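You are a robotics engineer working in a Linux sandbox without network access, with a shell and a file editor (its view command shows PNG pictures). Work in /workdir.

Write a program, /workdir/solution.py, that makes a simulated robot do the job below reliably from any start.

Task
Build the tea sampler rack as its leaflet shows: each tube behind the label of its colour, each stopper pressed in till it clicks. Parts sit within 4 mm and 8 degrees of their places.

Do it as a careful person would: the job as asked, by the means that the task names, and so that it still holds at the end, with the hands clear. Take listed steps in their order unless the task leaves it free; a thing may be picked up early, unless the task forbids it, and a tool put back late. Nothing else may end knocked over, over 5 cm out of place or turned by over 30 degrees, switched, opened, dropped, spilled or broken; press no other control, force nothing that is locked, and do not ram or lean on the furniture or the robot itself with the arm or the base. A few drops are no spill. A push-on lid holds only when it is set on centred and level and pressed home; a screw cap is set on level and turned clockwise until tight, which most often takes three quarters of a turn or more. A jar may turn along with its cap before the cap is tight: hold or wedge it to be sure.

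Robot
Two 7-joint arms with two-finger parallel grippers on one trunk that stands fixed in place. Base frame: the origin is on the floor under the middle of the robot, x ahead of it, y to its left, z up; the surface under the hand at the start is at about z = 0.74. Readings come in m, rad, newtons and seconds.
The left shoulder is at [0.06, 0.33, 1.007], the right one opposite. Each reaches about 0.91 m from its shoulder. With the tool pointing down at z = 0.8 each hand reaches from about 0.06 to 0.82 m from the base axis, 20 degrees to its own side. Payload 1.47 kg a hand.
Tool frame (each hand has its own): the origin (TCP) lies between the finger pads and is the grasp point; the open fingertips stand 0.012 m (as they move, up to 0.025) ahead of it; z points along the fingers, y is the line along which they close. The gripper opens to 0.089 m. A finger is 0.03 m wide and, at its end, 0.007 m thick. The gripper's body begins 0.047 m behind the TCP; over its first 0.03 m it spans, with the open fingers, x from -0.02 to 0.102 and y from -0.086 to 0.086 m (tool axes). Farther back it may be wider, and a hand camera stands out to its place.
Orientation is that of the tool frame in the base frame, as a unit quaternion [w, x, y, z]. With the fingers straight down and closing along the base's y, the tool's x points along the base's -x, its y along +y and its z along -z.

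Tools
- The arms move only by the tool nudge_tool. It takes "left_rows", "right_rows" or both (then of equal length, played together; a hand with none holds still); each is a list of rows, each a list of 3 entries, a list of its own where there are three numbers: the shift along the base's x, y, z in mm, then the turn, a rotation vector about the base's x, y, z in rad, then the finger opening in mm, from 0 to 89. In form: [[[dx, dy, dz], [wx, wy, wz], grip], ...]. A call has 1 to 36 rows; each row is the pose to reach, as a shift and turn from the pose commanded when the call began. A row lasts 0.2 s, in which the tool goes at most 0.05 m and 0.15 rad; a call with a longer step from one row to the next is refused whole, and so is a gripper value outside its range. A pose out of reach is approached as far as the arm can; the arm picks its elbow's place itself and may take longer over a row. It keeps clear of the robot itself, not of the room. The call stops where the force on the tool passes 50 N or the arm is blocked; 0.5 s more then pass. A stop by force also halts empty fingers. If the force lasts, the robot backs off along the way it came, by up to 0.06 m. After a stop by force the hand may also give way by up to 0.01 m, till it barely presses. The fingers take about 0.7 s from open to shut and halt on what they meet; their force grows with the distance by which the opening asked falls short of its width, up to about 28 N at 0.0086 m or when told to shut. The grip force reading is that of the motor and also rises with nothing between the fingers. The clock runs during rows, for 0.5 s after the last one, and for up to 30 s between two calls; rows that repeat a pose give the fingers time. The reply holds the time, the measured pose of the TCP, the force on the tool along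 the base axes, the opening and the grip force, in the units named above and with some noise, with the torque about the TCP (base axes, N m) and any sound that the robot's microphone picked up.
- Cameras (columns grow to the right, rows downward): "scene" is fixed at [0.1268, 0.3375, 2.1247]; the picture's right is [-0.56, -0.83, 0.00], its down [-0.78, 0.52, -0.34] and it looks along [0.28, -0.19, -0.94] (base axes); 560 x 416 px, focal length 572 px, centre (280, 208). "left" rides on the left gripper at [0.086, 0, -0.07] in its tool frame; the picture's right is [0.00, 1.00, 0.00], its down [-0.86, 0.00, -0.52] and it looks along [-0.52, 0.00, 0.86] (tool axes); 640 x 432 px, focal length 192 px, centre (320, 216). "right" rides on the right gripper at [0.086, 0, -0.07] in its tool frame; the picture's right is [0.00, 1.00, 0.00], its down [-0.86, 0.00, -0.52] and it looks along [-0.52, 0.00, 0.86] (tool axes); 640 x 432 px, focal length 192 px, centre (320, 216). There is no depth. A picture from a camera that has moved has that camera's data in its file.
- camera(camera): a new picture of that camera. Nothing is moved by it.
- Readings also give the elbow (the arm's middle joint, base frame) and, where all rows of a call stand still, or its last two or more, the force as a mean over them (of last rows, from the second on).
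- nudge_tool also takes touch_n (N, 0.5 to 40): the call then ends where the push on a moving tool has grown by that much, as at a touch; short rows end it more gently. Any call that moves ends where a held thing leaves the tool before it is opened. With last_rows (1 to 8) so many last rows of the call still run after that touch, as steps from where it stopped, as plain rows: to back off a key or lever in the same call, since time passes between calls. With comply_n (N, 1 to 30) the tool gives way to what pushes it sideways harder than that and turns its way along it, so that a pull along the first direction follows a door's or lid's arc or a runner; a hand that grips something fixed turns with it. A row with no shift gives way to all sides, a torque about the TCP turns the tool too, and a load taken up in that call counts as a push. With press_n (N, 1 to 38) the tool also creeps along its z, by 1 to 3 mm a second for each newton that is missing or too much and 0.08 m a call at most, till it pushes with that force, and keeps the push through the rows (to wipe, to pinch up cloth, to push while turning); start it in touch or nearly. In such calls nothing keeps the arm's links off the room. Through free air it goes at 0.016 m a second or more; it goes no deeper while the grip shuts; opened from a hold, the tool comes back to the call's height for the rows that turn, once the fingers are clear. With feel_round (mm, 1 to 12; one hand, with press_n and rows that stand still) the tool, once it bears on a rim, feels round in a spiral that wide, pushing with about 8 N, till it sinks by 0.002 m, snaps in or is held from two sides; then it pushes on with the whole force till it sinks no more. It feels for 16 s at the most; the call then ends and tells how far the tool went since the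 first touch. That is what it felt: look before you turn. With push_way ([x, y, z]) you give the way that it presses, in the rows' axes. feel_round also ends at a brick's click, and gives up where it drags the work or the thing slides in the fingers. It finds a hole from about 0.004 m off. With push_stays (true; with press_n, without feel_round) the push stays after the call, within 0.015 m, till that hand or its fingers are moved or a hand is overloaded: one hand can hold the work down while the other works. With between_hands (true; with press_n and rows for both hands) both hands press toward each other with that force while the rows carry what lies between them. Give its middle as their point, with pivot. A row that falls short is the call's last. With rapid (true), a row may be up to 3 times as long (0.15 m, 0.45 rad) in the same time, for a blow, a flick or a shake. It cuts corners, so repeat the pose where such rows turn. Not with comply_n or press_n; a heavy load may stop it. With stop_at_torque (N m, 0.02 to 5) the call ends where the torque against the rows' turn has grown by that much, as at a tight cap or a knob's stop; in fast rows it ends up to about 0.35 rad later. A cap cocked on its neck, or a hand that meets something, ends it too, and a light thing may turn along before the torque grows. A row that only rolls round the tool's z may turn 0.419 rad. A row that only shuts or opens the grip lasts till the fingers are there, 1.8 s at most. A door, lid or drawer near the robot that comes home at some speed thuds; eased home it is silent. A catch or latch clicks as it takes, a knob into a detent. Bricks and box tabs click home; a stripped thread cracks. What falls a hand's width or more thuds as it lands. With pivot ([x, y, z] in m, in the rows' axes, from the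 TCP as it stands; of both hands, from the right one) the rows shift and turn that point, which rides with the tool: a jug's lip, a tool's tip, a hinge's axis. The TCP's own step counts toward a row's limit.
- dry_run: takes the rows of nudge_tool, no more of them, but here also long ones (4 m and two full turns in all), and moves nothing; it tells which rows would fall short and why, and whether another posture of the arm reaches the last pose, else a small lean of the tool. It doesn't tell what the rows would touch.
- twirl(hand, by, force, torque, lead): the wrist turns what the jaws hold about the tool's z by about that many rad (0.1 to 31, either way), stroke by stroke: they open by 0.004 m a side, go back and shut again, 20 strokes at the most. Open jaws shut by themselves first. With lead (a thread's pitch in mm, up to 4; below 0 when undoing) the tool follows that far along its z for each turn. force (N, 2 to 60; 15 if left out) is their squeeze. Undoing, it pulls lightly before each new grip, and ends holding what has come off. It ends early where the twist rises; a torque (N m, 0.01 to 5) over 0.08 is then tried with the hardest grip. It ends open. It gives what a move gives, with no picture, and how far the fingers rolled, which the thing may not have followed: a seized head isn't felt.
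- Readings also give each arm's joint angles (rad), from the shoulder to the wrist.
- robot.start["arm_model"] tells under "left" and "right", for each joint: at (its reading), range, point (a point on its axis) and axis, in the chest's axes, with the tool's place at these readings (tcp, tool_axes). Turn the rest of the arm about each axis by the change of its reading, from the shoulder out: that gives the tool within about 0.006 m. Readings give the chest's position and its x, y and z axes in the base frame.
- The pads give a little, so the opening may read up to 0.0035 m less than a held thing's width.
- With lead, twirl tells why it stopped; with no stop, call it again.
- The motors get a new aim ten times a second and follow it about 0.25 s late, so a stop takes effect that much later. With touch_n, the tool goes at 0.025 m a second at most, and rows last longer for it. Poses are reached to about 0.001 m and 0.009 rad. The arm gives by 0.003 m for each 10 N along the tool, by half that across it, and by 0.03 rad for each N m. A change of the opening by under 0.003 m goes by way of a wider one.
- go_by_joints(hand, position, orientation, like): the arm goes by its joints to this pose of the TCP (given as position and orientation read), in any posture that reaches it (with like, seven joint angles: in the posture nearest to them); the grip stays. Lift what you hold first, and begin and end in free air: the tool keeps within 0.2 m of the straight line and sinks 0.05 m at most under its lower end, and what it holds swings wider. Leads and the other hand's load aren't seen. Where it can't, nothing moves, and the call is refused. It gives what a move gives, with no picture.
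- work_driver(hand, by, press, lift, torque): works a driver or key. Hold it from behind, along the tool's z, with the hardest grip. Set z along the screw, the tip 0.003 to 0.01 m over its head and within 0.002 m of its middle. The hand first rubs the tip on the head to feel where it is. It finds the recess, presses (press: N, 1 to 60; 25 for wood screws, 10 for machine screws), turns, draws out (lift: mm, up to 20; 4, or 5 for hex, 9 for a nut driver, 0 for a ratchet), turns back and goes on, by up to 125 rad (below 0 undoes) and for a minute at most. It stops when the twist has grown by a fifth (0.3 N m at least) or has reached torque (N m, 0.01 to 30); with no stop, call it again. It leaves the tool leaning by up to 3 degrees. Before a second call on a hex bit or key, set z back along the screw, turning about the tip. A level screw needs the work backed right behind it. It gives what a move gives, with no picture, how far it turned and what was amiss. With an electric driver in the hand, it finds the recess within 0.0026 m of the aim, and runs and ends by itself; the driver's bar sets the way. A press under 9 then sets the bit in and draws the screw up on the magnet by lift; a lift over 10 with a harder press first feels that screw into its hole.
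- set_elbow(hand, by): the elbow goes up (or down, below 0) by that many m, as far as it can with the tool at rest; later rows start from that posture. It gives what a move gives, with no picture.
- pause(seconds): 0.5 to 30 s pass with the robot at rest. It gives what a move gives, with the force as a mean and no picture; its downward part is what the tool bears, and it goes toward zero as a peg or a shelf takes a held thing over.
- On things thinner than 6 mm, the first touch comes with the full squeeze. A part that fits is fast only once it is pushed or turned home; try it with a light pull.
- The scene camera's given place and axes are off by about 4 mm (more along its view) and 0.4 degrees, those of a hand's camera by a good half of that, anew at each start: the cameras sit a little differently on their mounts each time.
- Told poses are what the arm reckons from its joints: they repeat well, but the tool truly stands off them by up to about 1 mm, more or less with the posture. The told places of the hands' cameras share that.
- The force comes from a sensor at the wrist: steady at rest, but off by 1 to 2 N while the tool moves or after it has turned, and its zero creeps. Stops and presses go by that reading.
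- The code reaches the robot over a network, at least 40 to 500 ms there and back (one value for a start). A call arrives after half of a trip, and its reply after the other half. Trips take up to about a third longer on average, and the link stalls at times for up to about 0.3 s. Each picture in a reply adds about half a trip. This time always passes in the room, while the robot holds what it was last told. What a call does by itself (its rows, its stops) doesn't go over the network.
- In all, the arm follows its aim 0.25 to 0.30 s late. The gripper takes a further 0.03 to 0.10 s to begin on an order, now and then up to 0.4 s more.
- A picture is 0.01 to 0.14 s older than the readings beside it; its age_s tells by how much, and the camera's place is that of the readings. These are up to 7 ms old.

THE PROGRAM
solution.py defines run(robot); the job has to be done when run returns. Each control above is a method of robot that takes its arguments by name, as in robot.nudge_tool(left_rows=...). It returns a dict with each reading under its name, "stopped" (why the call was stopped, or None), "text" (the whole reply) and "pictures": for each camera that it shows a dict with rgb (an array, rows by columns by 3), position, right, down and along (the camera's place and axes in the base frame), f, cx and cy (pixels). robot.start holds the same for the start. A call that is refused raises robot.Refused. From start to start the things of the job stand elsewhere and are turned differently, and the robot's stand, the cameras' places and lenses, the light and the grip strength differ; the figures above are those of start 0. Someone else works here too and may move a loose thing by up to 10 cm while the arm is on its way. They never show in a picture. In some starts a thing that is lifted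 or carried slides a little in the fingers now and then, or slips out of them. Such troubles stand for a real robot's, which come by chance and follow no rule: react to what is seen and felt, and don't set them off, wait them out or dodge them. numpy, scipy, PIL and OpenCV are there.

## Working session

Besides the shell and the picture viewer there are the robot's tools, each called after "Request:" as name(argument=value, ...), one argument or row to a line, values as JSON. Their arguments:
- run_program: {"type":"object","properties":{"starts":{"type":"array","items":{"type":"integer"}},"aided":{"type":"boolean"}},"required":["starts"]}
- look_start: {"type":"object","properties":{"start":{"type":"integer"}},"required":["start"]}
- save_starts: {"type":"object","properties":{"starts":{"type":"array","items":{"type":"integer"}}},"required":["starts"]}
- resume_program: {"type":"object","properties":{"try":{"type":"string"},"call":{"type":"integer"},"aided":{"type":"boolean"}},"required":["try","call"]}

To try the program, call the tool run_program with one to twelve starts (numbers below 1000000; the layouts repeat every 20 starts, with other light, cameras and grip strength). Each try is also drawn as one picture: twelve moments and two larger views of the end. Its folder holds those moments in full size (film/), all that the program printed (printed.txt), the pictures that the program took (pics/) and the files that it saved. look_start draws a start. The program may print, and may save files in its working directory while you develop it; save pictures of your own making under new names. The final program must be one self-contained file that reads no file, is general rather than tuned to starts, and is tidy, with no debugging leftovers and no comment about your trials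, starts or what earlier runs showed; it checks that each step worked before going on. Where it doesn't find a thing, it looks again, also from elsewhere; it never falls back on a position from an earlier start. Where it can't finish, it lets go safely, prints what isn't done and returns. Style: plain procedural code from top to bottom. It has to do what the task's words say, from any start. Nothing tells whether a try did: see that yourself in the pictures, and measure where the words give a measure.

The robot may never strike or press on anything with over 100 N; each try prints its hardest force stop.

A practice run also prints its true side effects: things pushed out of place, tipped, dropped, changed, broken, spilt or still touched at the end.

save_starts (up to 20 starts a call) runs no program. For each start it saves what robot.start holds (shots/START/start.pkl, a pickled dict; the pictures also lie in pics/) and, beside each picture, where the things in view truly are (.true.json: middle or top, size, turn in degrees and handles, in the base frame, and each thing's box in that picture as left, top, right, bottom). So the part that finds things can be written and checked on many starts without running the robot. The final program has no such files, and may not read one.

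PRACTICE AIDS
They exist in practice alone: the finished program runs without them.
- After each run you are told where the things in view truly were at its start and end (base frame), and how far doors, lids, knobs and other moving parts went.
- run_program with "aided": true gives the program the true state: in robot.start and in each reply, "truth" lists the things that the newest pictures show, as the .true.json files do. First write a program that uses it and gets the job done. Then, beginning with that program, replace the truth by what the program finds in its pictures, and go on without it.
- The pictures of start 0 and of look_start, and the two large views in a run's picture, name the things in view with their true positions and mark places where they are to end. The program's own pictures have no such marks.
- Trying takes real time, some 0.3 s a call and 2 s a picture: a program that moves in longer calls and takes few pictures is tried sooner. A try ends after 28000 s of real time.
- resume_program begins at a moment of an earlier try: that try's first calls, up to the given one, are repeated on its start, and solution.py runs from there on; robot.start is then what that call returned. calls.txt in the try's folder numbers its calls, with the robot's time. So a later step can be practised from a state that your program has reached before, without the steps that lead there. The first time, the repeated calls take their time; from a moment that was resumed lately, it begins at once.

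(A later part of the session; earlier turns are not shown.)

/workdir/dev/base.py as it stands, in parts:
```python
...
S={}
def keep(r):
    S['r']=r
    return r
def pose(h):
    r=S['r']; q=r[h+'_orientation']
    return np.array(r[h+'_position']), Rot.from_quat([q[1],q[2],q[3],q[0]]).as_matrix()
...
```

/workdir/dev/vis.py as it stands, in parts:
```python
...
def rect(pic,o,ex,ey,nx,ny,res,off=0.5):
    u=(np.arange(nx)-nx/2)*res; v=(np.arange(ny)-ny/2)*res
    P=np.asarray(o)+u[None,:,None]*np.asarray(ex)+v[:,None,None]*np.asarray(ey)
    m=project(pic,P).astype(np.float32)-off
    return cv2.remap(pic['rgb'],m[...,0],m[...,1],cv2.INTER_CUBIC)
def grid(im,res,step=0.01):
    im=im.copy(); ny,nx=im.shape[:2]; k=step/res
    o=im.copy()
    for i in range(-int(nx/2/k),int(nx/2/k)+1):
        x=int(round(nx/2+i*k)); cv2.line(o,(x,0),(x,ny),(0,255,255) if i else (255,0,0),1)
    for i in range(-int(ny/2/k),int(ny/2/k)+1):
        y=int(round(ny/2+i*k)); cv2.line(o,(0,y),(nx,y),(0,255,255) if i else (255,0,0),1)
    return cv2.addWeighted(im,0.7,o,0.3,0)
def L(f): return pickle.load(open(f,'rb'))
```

View /workdir/tmp/m.png

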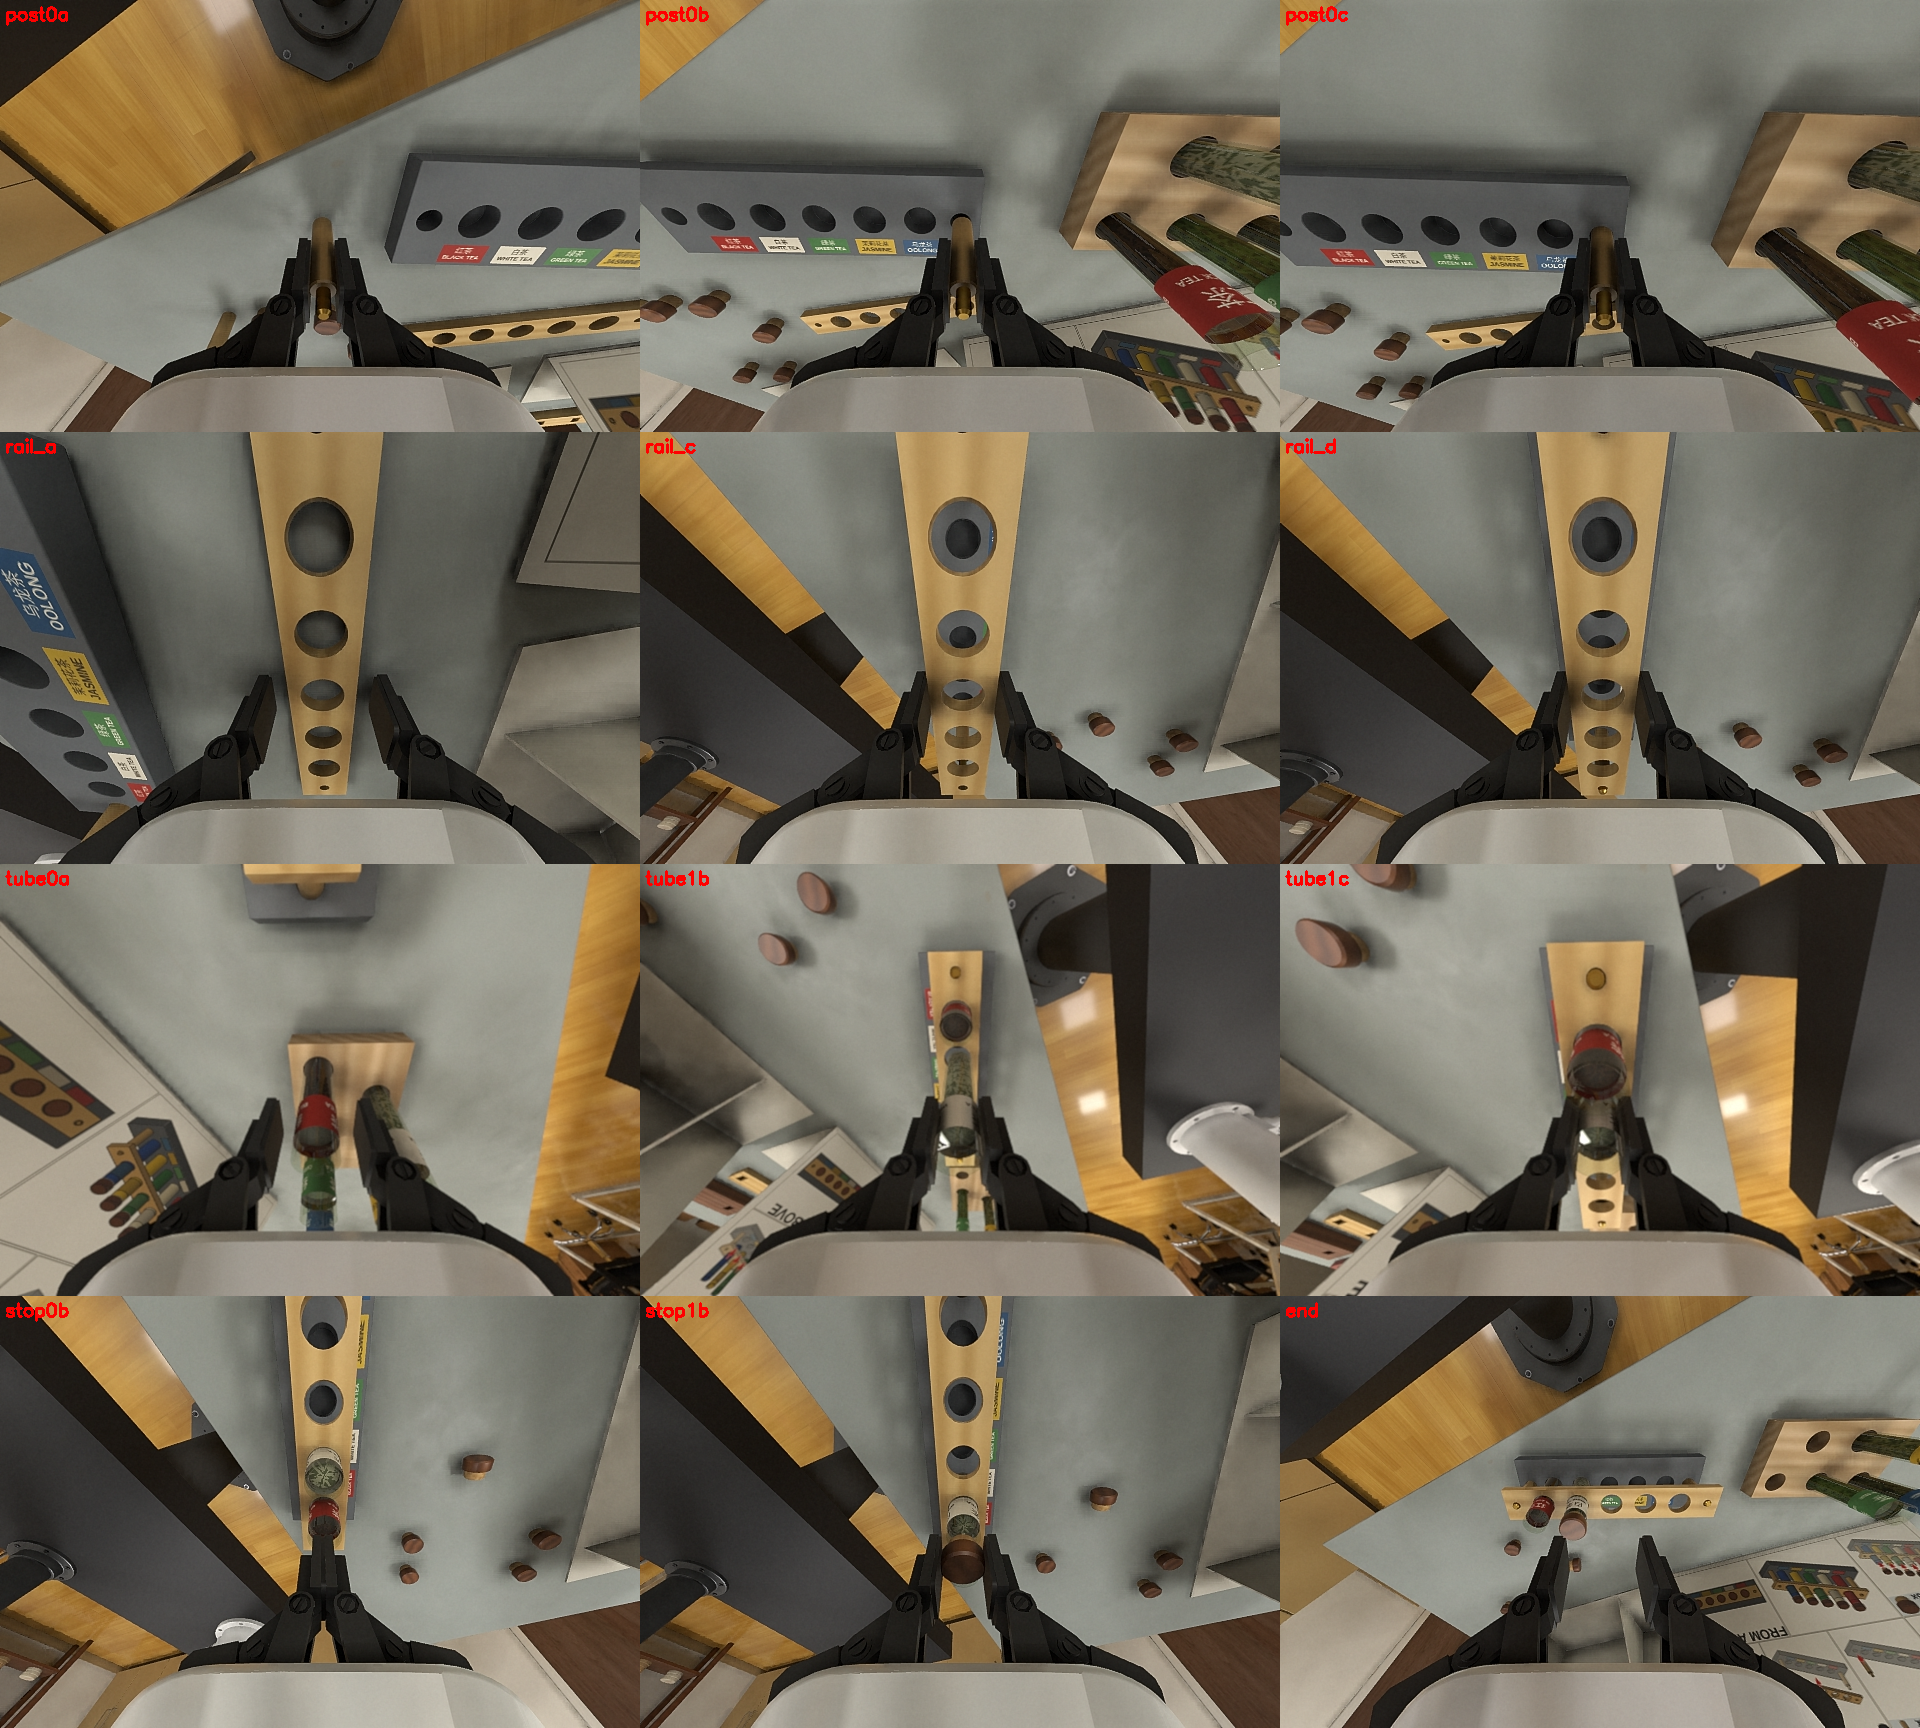

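```bash
cd /workdir; sed -n 108,120p runs/003_start0/calls.txt; cat dev/base.py > solution.py; cat >> solution.py <<'EOF'
def odd(r):
    return [l for l in r['text'].split('\n') if not l.startswith(('left','right','chest','t:'))], [k for k in r if not k.startswith(('left','right','chest'))]
def run(robot):
    keep(robot.start); h='right'; S['gright']=0
    print(pose(h))
    t0=time.time()
    def rows(rr,**kw):
        t0=time.time()
        r=keep(robot.nudge_tool(right_rows=rr,**kw))
        print(rr[-1],r['right_position'],r['right_orientation'],r['right_force'],r.get('right_mean force'),odd(r),r['t'],round(time.time()-t0,2))
        return r
    for d in ([0.3,0,0],[0.3,0,0],[0.3,0,0],[-0.3,0,0],[-0.3,0,0],[-0.3,0,0],[0,0.3,0],[0,0.3,0],[0,-0.3,0],[0,-0.3,0]):
        rows([[d,[0,0,0],0]])
    rows([[[0,0,0],[0,0,0],0]]*3)
    p,_=pose(h)
    rows([[[0,0,(0.894-p[2])*1000],[0,0,0],0]])
    for i in range(12):
        r=rows([[[0,0,-1.0],[0,0,0],0]]*3)
    r=robot.camera(camera='right'); print([t for t in r['truth'] if 'stopper' in t['name'] and t['centre'][2]>0.8])
    for i in range(8):
        r=rows([[[0,0,2.0],[0,0,0],0]]*3)
    t0=time.time();r=robot.camera(camera='right'); print(time.time()-t0,[t for t in r['truth'] if t['centre'][2]>0.8 and t['centre'][1]<0])
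    r=robot.dry_run(right_rows=[[[0,0,100],[0,0,0],0],[[0,500,100],[0,0,0],0]]); print(r)
    r=robot.dry_run(right_rows=[[[0,0,100],[0,0,0],0],[[0,50,100],[0,0,0],0]]); print(r)
    r=robot.dry_run(right_rows=[[[0,0,100],[0,0,0],0],[[0,50,100],[0,0,3.0],0],[[0,50,100],[0,0,4.0],0]]); print(r['text'])
EOF
```

```text
108 211.2 s nudge_tool
109 212.1 s nudge_tool
110 212.4 s camera
111 214.2 s nudge_tool
112 215.8 s nudge_tool
113 217.7 s nudge_tool
114 218.7 s nudge_tool
115 219.7 s nudge_tool
116 219.9 s camera
117 222.9 s nudge_tool
118 224.4 s nudge_tool
119 226.0 s nudge_tool
120 227.6 s nudge_tool
```

Request:
resume_program(
  try="003_start0",
  call=115,
  aided=true,
)

```text
start 0: the program ran to its end; ended at 261 s after 37 calls; force stops 0; side effects: ws cork1 is still touched; picture: runs/004_start0/film.png
truly, at the start (base frame, m): slate rack foot middle [0.411, 0.01, 0.751], turned 65.0 degrees; rack post middle [0.35, -0.17, 0.779], turned -60.0 degrees; rack post middle [0.424, -0.317, 0.779], turned -94.0 degrees; rack rail middle [0.568, -0.015, 0.745], turned -102.0 degrees; red sample tube middle [0.511, 0.231, 0.803], turned -115.0 degrees; cream sample tube middle [0.473, 0.281, 0.803], turned -115.0 degrees; green sample tube middle [0.537, 0.285, 0.803], turned -115.0 degrees; yellow sample tube middle [0.498, 0.336, 0.803], turned -115.0 degrees; blue sample tube middle [0.562, 0.34, 0.803], turned -115.0 degrees; tube stopper middle [0.524, -0.195, 0.752], turned -99.0 degrees; tube stopper middle [0.435, -0.274, 0.752], turned -54.0 degrees; tube stopper middle [0.628, -0.283, 0.752], turned -85.0 degrees; tube stopper middle [0.454, -0.208, 0.752], turned -98.0 degrees; tube stopper middle [0.603, -0.347, 0.752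], turned -106.0 degrees; filling block middle [0.511, 0.297, 0.754], turned -115.0 degrees; leaflet middle [0.779, 0.234, 0.873], turned -94.0 degrees
truly, at the end (base frame, m): slate rack foot middle [0.412, 0.01, 0.751], turned 65.0 degrees; rack post middle [0.461, 0.117, 0.787], turned -58.0 degrees; rack post middle [0.363, -0.098, 0.787], turned -87.0 degrees; rack rail middle [0.412, 0.01, 0.817], turned -115.0 degrees; red sample tube middle [0.377, -0.066, 0.805], turned -103.0 degrees; cream sample tube middle [0.393, -0.029, 0.819], turned -103.0 degrees; green sample tube middle [0.536, 0.285, 0.803], turned -115.0 degrees; yellow sample tube middle [0.498, 0.336, 0.803], turned -115.0 degrees; blue sample tube middle [0.561, 0.34, 0.803], turned -115.0 degrees; tube stopper middle [0.544, -0.127, 0.754], turned -16.0 degrees; tube stopper middle [0.393, -0.029, 0.877], turned -54.0 degrees; tube stopper middle [0.628, -0.283, 0.752], turned -85.0 degrees; tube stopper middle [0.454, -0.208, 0.752], turned -98.0 degrees; tube stopper middle [0.603, -0.347, 0.752], turned -106.0 degrees; filling block middle [0.511, 0.297, 0.754], turned -115.0 degrees; leaflet middle [0.781, -0.22, 0.873], turned 90.0 degrees
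oot', 'centre': [0.412, 0.01, 0.751], 'size': [0.27, 0.08, 0.022], 'yaw': 65.0, 'tilt': 0, 'foot_top_z': [0.74, 0.762]}, {'name': 'rack post', 'centre': [0.461, 0.117, 0.787], 'size': [0.016, 0.016, 0.078], 'yaw': -58.0, 'tilt': 0, 'foot_top_z': [0.748, 0.826]}, {'name': 'rack post', 'centre': [0.363, -0.098, 0.787], 'size': [0.016, 0.016, 0.078], 'yaw': -87.0, 'tilt': 0, 'foot_top_z': [0.748, 0.826]}, {'name': 'rack rail', 'centre': [0.412, 0.01, 0.817], 'size': [0.264, 0.042, 0.01], 'yaw': -115.0, 'tilt': 0, 'foot_top_z': [0.812, 0.822]}, {'name': 'red sample tube', 'centre': [0.377, -0.066, 0.805], 'size': [0.025, 0.025, 0.115], 'yaw': -103.0, 'tilt': 0, 'foot_top_z': [0.748, 0.863]}, {'name': 'cream sample tube', 'centre': [0.393, -0.029, 0.819], 'size': [0.025, 0.025, 0.115], 'yaw': -103.0, 'tilt': 0, 'foot_top_z': [0.761, 0.876]}, {'name': 'green sample tube', 'centre': [0.536, 0.285, 0.803], 'size': [0.025, 0.025, 0.115], 'yaw': -115.0, 'tilt': 0, 'foot_top_z': [0.746, 0.861]}, {'name': 'yellow sample tube', 'centre': [0.498, 0.336, 0.803], 'size': [0.025, 0.025, 0.115], 'yaw': -115.0, 'tilt': 0, 'foot_top_z': [0.746, 0.861]}, {'name': 'blue sample tube', 'centre': [0.561, 0.34, 0.803], 'size': [0.025, 0.025, 0.115], 'yaw': -115.0, 'tilt': 0, 'foot_top_z': [0.746, 0.861]}, {'name': 'tube stopper', 'centre': [0.544, -0.127, 0.754], 'size': [0.028, 0.028, 0.024], 'yaw': -16.0, 'tilt': 90, 'foot_top_z': [0.736, 0.772]}, {'name': 'tube stopper', 'centre': [0.393, -0.029, 0.877], 'size': [0.028, 0.028, 0.024], 'yaw': -54.0, 'tilt': 0, 'foot_top_z': [0.865, 0.889]}, {'name': 'tube stopper', 'centre': [0.628, -0.283, 0.752], 'size': [0.028, 0.028, 0.024], 'yaw': -85.0, 'tilt': 0, 'foot_top_z': [0.74, 0.763]}, {'name': 'tube stopper', 'centre': [0.454, -0.208, 0.752], 'size':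 [0.028, 0.028, 0.024], 'yaw': -98.0, 'tilt': 0, 'foot_top_z': [0.74, 0.763]}, {'name': 'tube stopper', 'centre': [0.603, -0.347, 0.752], 'size': [0.028, 0.028, 0.024], 'yaw': -106.0, 'tilt': 0, 'foot_top_z': [0.74, 0.763]}, {'name': 'filling block', 'centre': [0.511, 0.297, 0.754], 'size': [0.17, 0.106, 0.028], 'yaw': -115.0, 'tilt': 0, 'foot_top_z': [0.74, 0.768]}, {'name': 'leaflet', 'centre': [0.781, -0.22, 0.873], 'size': [0.42, 0.193, 0.265], 'yaw': 90.0, 'tilt': 0, 'foot_top_z': [0.74, 1.005]}], 'pictures': {}}
right hand would fall short: row 3 (row 3: joint 1, 7 at its end (1 is at the shoulder); short by 0.001 m and 0.367 rad; another posture of the arm reaches the last pose)
```

```bash
cd /workdir; cat runs/004*/printed.txt | cut -c1-900
```

```text
(array([ 0.3931, -0.0286,  0.9   ]), array([[ 0.42269566,  0.90627105, -0.00107505],
       [ 0.90627105, -0.42269366,  0.00168766],
       [ 0.00107505, -0.00168766, -0.999998  ]]))
[[0.3, 0, 0], [0, 0, 0], 0] [0.3931, -0.0287, 0.9] [-0.001, 0.844, 0.537, 0.0] [0.1, 0.3, 0.2] None ([], ['stopped', 'text', 't', 'truth', 'pictures']) 220.6 1.04
[[0.3, 0, 0], [0, 0, 0], 0] [0.3931, -0.0287, 0.9] [-0.001, 0.844, 0.537, 0.0] [0.1, 0.6, 0.0] None ([], ['stopped', 'text', 't', 'truth', 'pictures']) 221.6 1.17
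[[0.3, 0, 0], [0, 0, 0], 0] [0.3943, -0.0283, 0.9] [-0.001, 0.843, 0.537, 0.0] [0.0, 0.3, -0.4] None ([], ['stopped', 'text', 't', 'truth', 'pictures']) 222.6 1.25
[[-0.3, 0, 0], [0, 0, 0], 0] [0.3939, -0.0285, 0.8999] [-0.001, 0.844, 0.537, 0.0] [0.2, 0.4, 0.1] None ([], ['stopped', 'text', 't', 'truth', 'pictures']) 223.6 1.14
[[-0.3, 0, 0], [0, 0, 0], 0] [0.3939, -0.0283, 0.9] [-0.001, 0.844, 0.537, 0.0] [0.0, 0.3, 0.4] None ([], ['stopped', 'text', 't', 'truth', 'pictures']) 224.5 1.12
[[-0.3, 0, 0], [0, 0, 0], 0] [0.3932, -0.0278, 0.9] [-0.001, 0.844, 0.537, 0.0] [-0.1, 0.1, 0.3] None ([], ['stopped', 'text', 't', 'truth', 'pictures']) 225.5 0.95
[[0, 0.3, 0], [0, 0, 0], 0] [0.3932, -0.0278, 0.9] [-0.001, 0.844, 0.537, 0.0] [-0.2, 0.0, 0.3] None ([], ['stopped', 'text', 't', 'truth', 'pictures']) 226.5 0.94
[[0, 0.3, 0], [0, 0, 0], 0] [0.3932, -0.0278, 0.9] [-0.001, 0.844, 0.537, 0.0] [-0.3, 0.1, 0.5] None ([], ['stopped', 'text', 't', 'truth', 'pictures']) 227.4 0.99
[[0, -0.3, 0], [0, 0, 0], 0] [0.3932, -0.0278, 0.9] [-0.001, 0.844, 0.537, 0.0] [-0.4, -0.1, 0.4] None ([], ['stopped', 'text', 't', 'truth', 'pictures']) 228.4 0.89
[[0, -0.3, 0], [0, 0, 0], 0] [0.3932, -0.0278, 0.9] [-0.001, 0.844, 0.537, 0.0] [-0.4, 0.0, 0.5] None ([], ['stopped', 'text', 't', 'truth', 'pictures']) 229.4 1.28
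[[0, 0, 0], [0, 0, 0], 0] [0.3932, -0.0278, 0.9] [-0.001, 0.844, 0.537, 0.0] [-0.3, 0.0, 0.4] [-0.29, 0.03, 0.42] ([], ['stopped', 'text', 't', 'truth', 'pictures']) 230.8 1.33
[[0, 0, np.float64(-6.000000000000005)], [0, 0, 0], 0] [0.3929, -0.0282, 0.8953] [-0.001, 0.843, 0.537, 0.0] [-0.3, -0.4, 3.2] None ([], ['stopped', 'text', 't', 'truth', 'pictures']) 231.7 1.86
[[0, 0, -1.0], [0, 0, 0], 0] [0.392, -0.0286, 0.8928] [-0.001, 0.843, 0.537, -0.002] [-0.2, 0.3, -0.3] [-0.58, -0.18, 3.88] ([], ['stopped', 'text', 't', 'truth', 'pictures']) 233.3 2.89
[[0, 0, -1.0], [0, 0, 0], 0] [0.3925, -0.0286, 0.8918] [-0.001, 0.844, 0.537, 0.0] [-0.1, 0.1, 0.2] [-0.07, 0.08, 0.2] ([], ['stopped', 'text', 't', 'truth', 'pictures']) 234.7 1.71
[[0, 0, -1.0], [0, 0, 0], 0] [0.3926, -0.0285, 0.8909] [-0.001, 0.844, 0.537, 0.0] [0.3, 0.1, 0.1] [0.18, 0.09, -0.03] ([], ['stopped', 'text', 't', 'truth', 'pictures']) 236.0 1.75
[[0, 0, -1.0], [0, 0, 0], 0] [0.3925, -0.0284, 0.89] [-0.001, 0.844, 0.537, 0.0] [0.3, 0.0, 0.0] [0.17, 0.14, -0.04] ([], ['stopped', 'text', 't', 'truth', 'pictures']) 237.4 2.57
[[0, 0, -1.0], [0, 0, 0], 0] [0.3923, -0.0286, 0.8888] [-0.001, 0.844, 0.537, 0.0] [0.1, 0.3, 0.3] [0.15, 0.28, 0.3] ([], ['stopped', 'text', 't', 'truth', 'pictures']) 238.8 1.86
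[[0, 0, -1.0], [0, 0, 0], 0] [0.3925, -0.0286, 0.888] [-0.001, 0.844, 0.537, 0.0] [0.1, 0.3, 0.2] [0.12, 0.38, 0.2] ([], ['stopped', 'text', 't', 'truth', 'pictures']) 240.1 1.99
[[0, 0, -1.0], [0, 0, 0], 0] [0.3926, -0.0283, 0.8869] [-0.001, 0.844, 0.537, 0.0] [0.0, -0.1, 0.0] [0.03, -0.03, 0.05] ([], ['stopped', 'text', 't', 'truth', 'pictures']) 241.5 2.1
[[0, 0, -1.0], [0, 0, 0], 0] [0.3926, -0.0285, 0.8861] [-0.001, 0.844, 0.537, 0.0] [-0.1, -0.2, 0.4] [-0.03, -0.09, 0.36] ([], ['stopped', 'text', 't', 'truth', 'pictures']) 242.8 2.84
[[0, 0, -1.0], [0, 0, 0], 0] [0.3927, -0.0284, 0.8857] [-0.001, 0.844, 0.537, 0.0] [0.3, 0.0, 2.0] [0.19, -0.06, 1.9] ([], ['stopped', 'text', 't', 'truth', 'pictures']) 244.2 2.31
[[0, 0, -1.0], [0, 0, 0], 0] [0.3931, -0.0281, 0.8846] [0.0, 0.844, 0.537, 0.001] [0.9, 0.4, 1.8] [0.9, 0.39, 1.62] (['heard: snap'], ['stopped', 'text', 't', 'heard', 'truth', 'pictures']) 245.6 2.56
[[0, 0, -1.0], [0, 0, 0], 0] [0.3934, -0.0281, 0.8845] [0.0, 0.844, 0.537, 0.0] [0.4, 0.2, 3.2] [0.3, 0.2, 3.3] ([], ['stopped', 'text', 't', 'truth', 'pictures']) 246.9 2.67
[[0, 0, -1.0], [0, 0, 0], 0] [0.3934, -0.0284, 0.8845] [0.0, 0.844, 0.537, 0.001] [0.3, 0.3, 5.3] [0.19, 0.33, 5.12] ([], ['stopped', 'text', 't', 'truth', 'pictures']) 248.3 1.69
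[{'name': 'tube stopper', 'centre': [0.393, -0.029, 0.864], 'size': [0.028, 0.028, 0.024], 'yaw': -54.0, 'tilt': 0, 'foot_top_z': [0.852, 0.876]}]
[[0, 0, 2.0], [0, 0, 0], 0] [0.3936, -0.0283, 0.8845] [-0.001, 0.844, 0.537, 0.0] [0.2, 0.0, 3.4] [0.19, 0.04, 3.33] ([], ['stopped', 'text', 't', 'truth', 'pictures']) 250.0 2.16
[[0, 0, 2.0], [0, 0, 0], 0] [0.3931, -0.0286, 0.8859] [0.0, 0.844, 0.537, 0.0] [0.3, 0.1, -0.4] [0.42, 0.12, -0.37] ([], ['stopped', 'text', 't', 'truth', 'pictures']) 251.4 2.32
[[0, 0, 2.0], [0, 0, 0], 0] [0.3933, -0.0285, 0.8877] [-0.001, 0.844, 0.537, 0.0] [0.1, 0.2, -0.2] [0.14, 0.23, -0.24] ([], ['stopped', 'text', 't', 'truth', 'pictures']) 252.8 2.8
[[0, 0, 2.0], [0, 0, 0], 0] [0.3932, -0.0285, 0.8897] [-0.001, 0.844, 0.537, 0.0] [0.0, 0.5, -0.2] [-0.16, 0.27, -0.22] ([], ['stopped', 'text', 't', 'truth', 'pictures']) 254.1 2.51
[[0, 0, 2.0], [0, 0, 0], 0] [0.3932, -0.0285, 0.8916] [-0.001, 0.844, 0.537, 0.0] [0.3, 0.1, -0.1] [0.29, 0.11, -0.18] ([], ['stopped', 'text', 't', 'truth', 'pictures']) 255.5 2.15
[[0, 0, 2.0], [0, 0, 0], 0] [0.3934, -0.0283, 0.8937] [-0.001, 0.844, 0.537, 0.0] [0.1, 0.0, -0.2] [0.01, -0.07, -0.29] ([], ['stopped', 'text', 't', 'truth', 'pictures']) 256.9 1.69
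[[0, 0, 2.0], [0, 0, 0], 0] [0.3932, -0.0284, 0.8956] [-0.001, 0.844, 0.537, 0.0] [-0.1, 0.0, -0.3] [-0.03, 0.03, -0.32] ([], ['stopped', 'text', 't', 'truth', 'pictures']) 258.2 1.79
[[0, 0, 2.0], [0, 0, 0], 0] [0.3933, -0.0284, 0.8979] [-0.001, 0.844, 0.537, 0.0] [-0.1, -0.3, -0.4] [-0.06, -0.15, -0.28] ([], ['stopped', 'text', 't', 'truth', 'pictures']) 259.6 2.16
1.2088937759399414 [{'name': 'red sample tube', 'centre': [0.377, -0.066, 0.805], 'size': [0.025, 0.025, 0.115], 'yaw': -103.0, 'tilt': 0, 'foot_top_z': [0.748, 0.863]}, {'name': 'cream sample tube', 'centre': [0.393, -0.029, 0.819], 'size': [0.025, 0.025, 0.115], 'yaw': -103.0, 'tilt': 0, 'foot_top_z': [0.761, 0.876]}, {'name': 'tube stopper', 'centre': [0.393, -0.029, 0.877], 'size': [0.028, 0.028, 0.024], 'yaw': -54.0, 'tilt': 0, 'foot_top_z': [0.865, 0.889]}, {'name': 'leaflet', 'centre': [0.781, -0.22, 0.873], 'size': [0.42, 0.193, 0.265], 'yaw': 90.0, 'tilt': 0, 'foot_top_z': [0.74, 1.005]}]
{'stopped': None, 'text': 'right hand would fall short: row 2 (row 2: the arm is stretched; short by 0.209 m and 0.0 rad; no clear posture reaches the last pose from here)', 'right hand would fall short': 'row 2 (row 2: the arm is stretched; short by 0.209 m and 0.0 rad; no clear posture reaches the last pose from here)', 'truth': [{'name': 'slate rack foot', 'centre': [0.412, 0.01, 0.751], 'size': [0.27, 0.08, 0.022], 'yaw': 65.0, 'tilt': 0, 'foot_top_z': [0.74, 0.762]}, {'name': 'rack post', 'centre': [0.461, 0.117, 0.787], 'size': [0.016, 0.016, 0.078], 'yaw': -58.0, 'tilt': 0, 'foot_top_z': [0.748, 0.826]}, {'name': 'rack post', 'centre': [0.363, -0.098, 0.787], 'size': [0.016, 0.016, 0.078], 'yaw': -87.0, 'tilt': 0, 'foot_top_z': [0.748, 0.826]}, {'name': 'rack rail', 'centre': [0.412, 0.01, 0.817], 'size': [0.264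, 0.042, 0.01], 'yaw': -115.0, 'tilt': 0, 'foot_top_z': [0.812, 0.822]
{'stopped': None, 'text': 'every row is in reach', 'every row is in reach': '', 'truth': [{'name': 'slate rack foot', 'centre': [0.412, 0.01, 0.751], 'size': [0.27, 0.08, 0.022], 'yaw': 65.0, 'tilt': 0, 'foot_top_z': [0.74, 0.762]}, {'name': 'rack post', 'centre': [0.461, 0.117, 0.787], 'size': [0.016, 0.016, 0.078], 'yaw': -58.0, 'tilt': 0, 'foot_top_z': [0.748, 0.826]}, {'name': 'rack post', 'centre': [0.363, -0.098, 0.787], 'size': [0.016, 0.016, 0.078], 'yaw': -87.0, 'tilt': 0, 'foot_top_z': [0.748, 0.826]}, {'name': 'rack rail', 'centre': [0.412, 0.01, 0.817], 'size': [0.264, 0.042, 0.01], 'yaw': -115.0, 'tilt': 0, 'foot_top_z': [0.812, 0.822]}, {'name': 'red sample tube', 'centre': [0.377, -0.066, 0.805], 'size': [0.025, 0.025, 0.115], 'yaw': -103.0, 'tilt': 0, 'foot_top_z': [0.748, 0.863]}, {'name': 'cream sample tube', 'centre': [0.393, -0.029, 0.819], 'size': [0.025, 0.025, 0.11
right hand would fall short: row 3 (row 3: joint 1, 7 at its end (1 is at the shoulder); short by 0.001 m and 0.367 rad; another posture of the arm reaches the last pose)
```

```bash
cd /workdir; ls . dev runs; python3 - <<'EOF'
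import pickle,cv2,numpy as np
ims=[]
for s,(x0,y0,x1,y1) in {5:(300,0,470,130),3:(210,20,430,190),7:(240,0,460,160),12:(250,0,410,160)}.items():
    d=pickle.load(open(f'shots/{s}/start.pkl','rb'))
    im=d['pictures']['scene']['rgb'][y0:y1,x0:x1,::-1]
    k=600/im.shape[0]
    ims.append(cv2.resize(im,None,fx=k,fy=k,interpolation=cv2.INTER_CUBIC)[:600])
W=max(ims[0].shape[1]+ims[1].shape[1],ims[2].shape[1]+ims[3].shape[1])
rows=[np.hstack(ims[:2]),np.hstack(ims[2:])]
rows=[cv2.copyMakeBorder(r,0,0,0,W-r.shape[1],0) for r in rows]
cv2.imwrite('tmp/m.png',np.vstack(rows))
EOF
```

```text
.:
dev
pics
runs
shots
solution.py
start0
tmp

dev:
base.py
m1.py
mont.py
vis.py

runs:
002_start0
003_start0
004_start0
```

View /workdir/tmp/m.png

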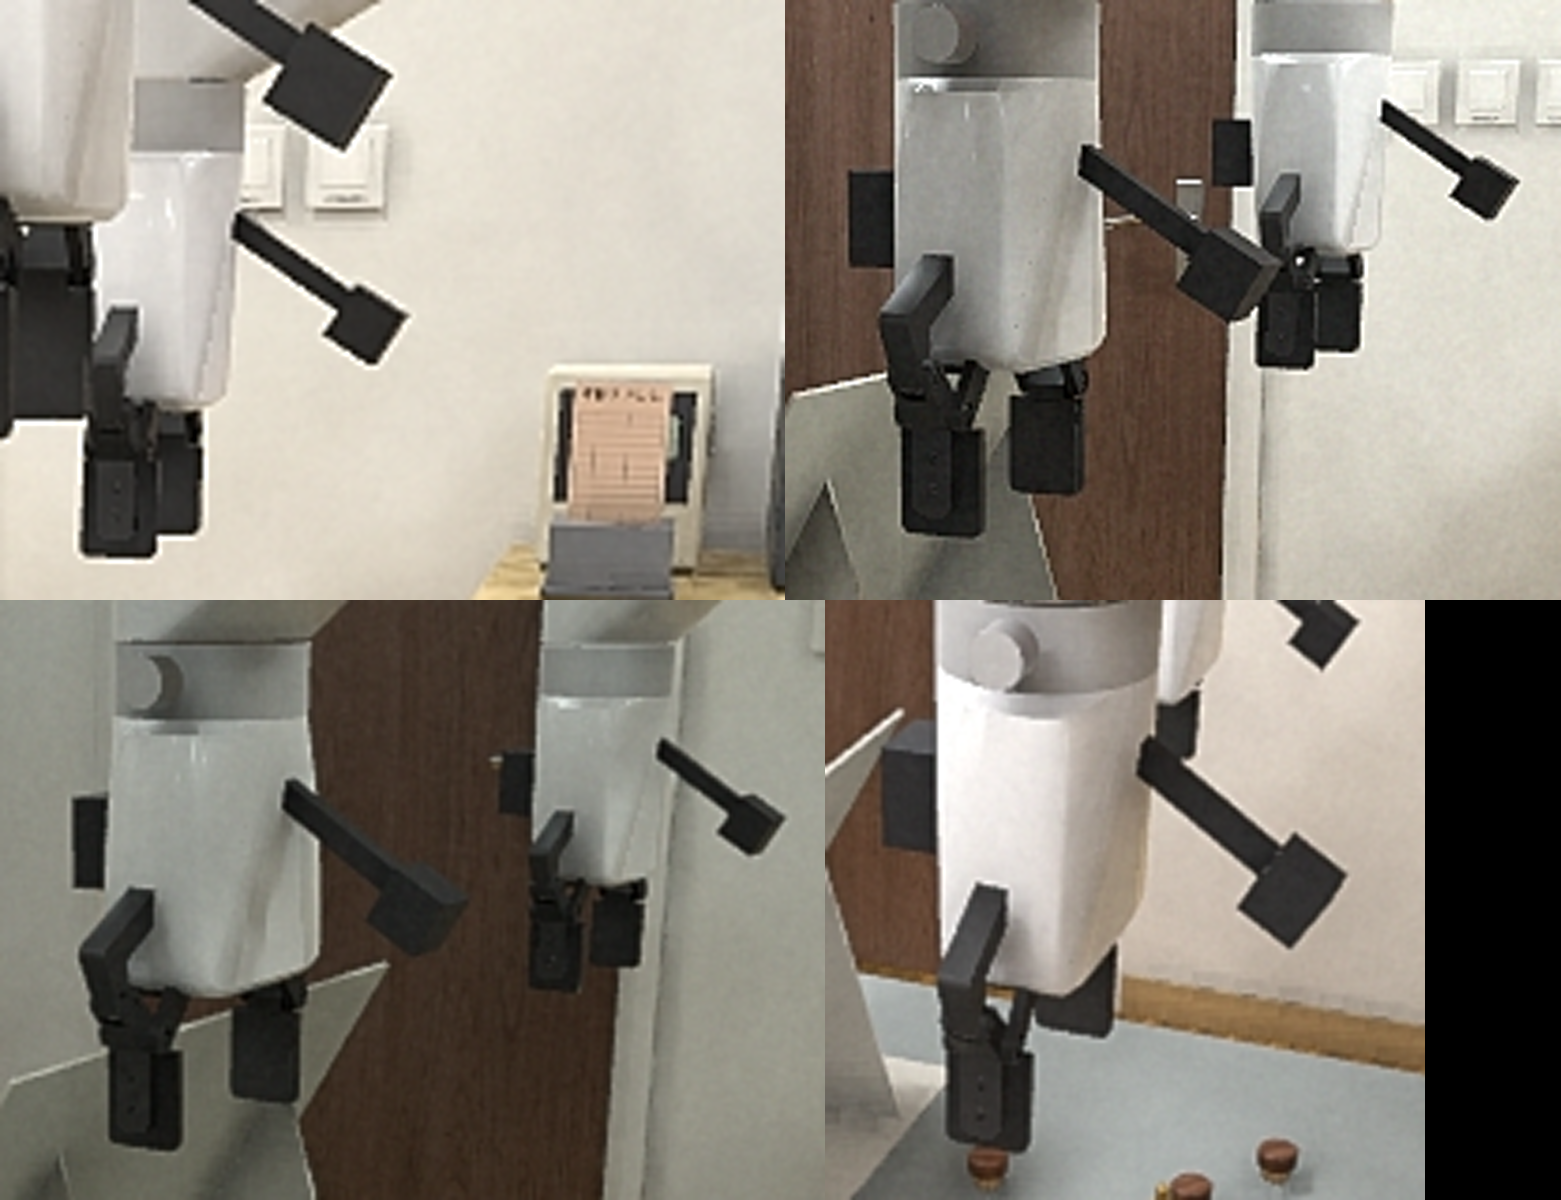

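```bash
cd /workdir/dev; cat > m2.py <<'EOF'
from vis import *
R='/workdir/runs/003_start0/'
def ax(y): y=np.radians(y); return np.array([np.cos(y),np.sin(y),0]),np.array([np.sin(y),-np.cos(y),0])
res=0.00025
def side(f,p):
    pic=L(f)['pic']; d=np.array(p)-pic['position']; d[2]=0; d/=np.linalg.norm(d)
    return grid(rect(pic,p,[d[1],-d[0],0],[0,0,-1],240,640,res),res)
ims=[side(R+'tube0a.pkl',[0.511,0.231,0.80]),side(R+'post0b.pkl',[0.511,0.231,0.80]),side(R+'end.pkl',[0.536,0.285,0.80]),side(R+'tube1b.pkl',[0.3931,-0.028,0.878]),side('/workdir/runs/002_start0/blk2.pkl',[0.562,0.34,0.80]),side(R+'stop0b.pkl',[0.377,-0.066,0.82])]
ex,ey=ax(65)
a=grid(rect(L('/workdir/runs/002_start0/blk1.pkl')['pic'],[0.511,0.297,0.768],ex,ey,840,560,res),res)
b=cv2.resize(L(R+'stop0b.pkl')['pic']['rgb'][125:265,250:400],None,fx=4,fy=4,interpolation=cv2.INTER_CUBIC)
cv2.imwrite('/workdir/tmp/m.png',np.vstack([np.hstack(ims),np.hstack([a,b])])[:,:,::-1])
import json
for s in range(20):
    T={}
    for c in ['scene','left','right']:
        for t in json.load(open(f'/workdir/shots/{s}/pics/000_{c}.true.json'))['things']: T[t['name']]=t
    b=T['filling block']; y=np.radians(b['yaw']); M=np.array([[np.cos(y),np.sin(y)],[-np.sin(y),np.cos(y)]])
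    if s<6: print([np.round(M@(np.array(T[c+' sample tube']['centre'][:2])-b['centre'][:2])*1000,1).tolist() for c in 'red cream green yellow blue'.split()])
EOF
python3 m2.py
```

```text
[[59.8, 27.9], [30.6, -27.7], [-0.1, 28.6], [-29.9, -28.3], [-60.5, 28.0]]
[[59.4, 28.2], [30.4, -28.4], [-0.0, 27.5], [-29.7, -27.9], [-60.5, 27.2]]
[[60.2, 28.1], [29.9, -27.8], [-0.0, 28.6], [-29.4, -27.5], [-59.5, 28.0]]
[[60.0, 26.9], [30.0, -28.1], [1.0, 28.0], [-30.0, -28.0], [-59.1, 28.1]]
[[60.4, 28.5], [30.1, -28.0], [0.1, 28.2], [-29.3, -27.2], [-59.4, 29.0]]
[[60.9, 27.7], [30.1, -28.7], [0.4, 27.5], [-29.8, -28.1], [-59.5, 28.1]]
```

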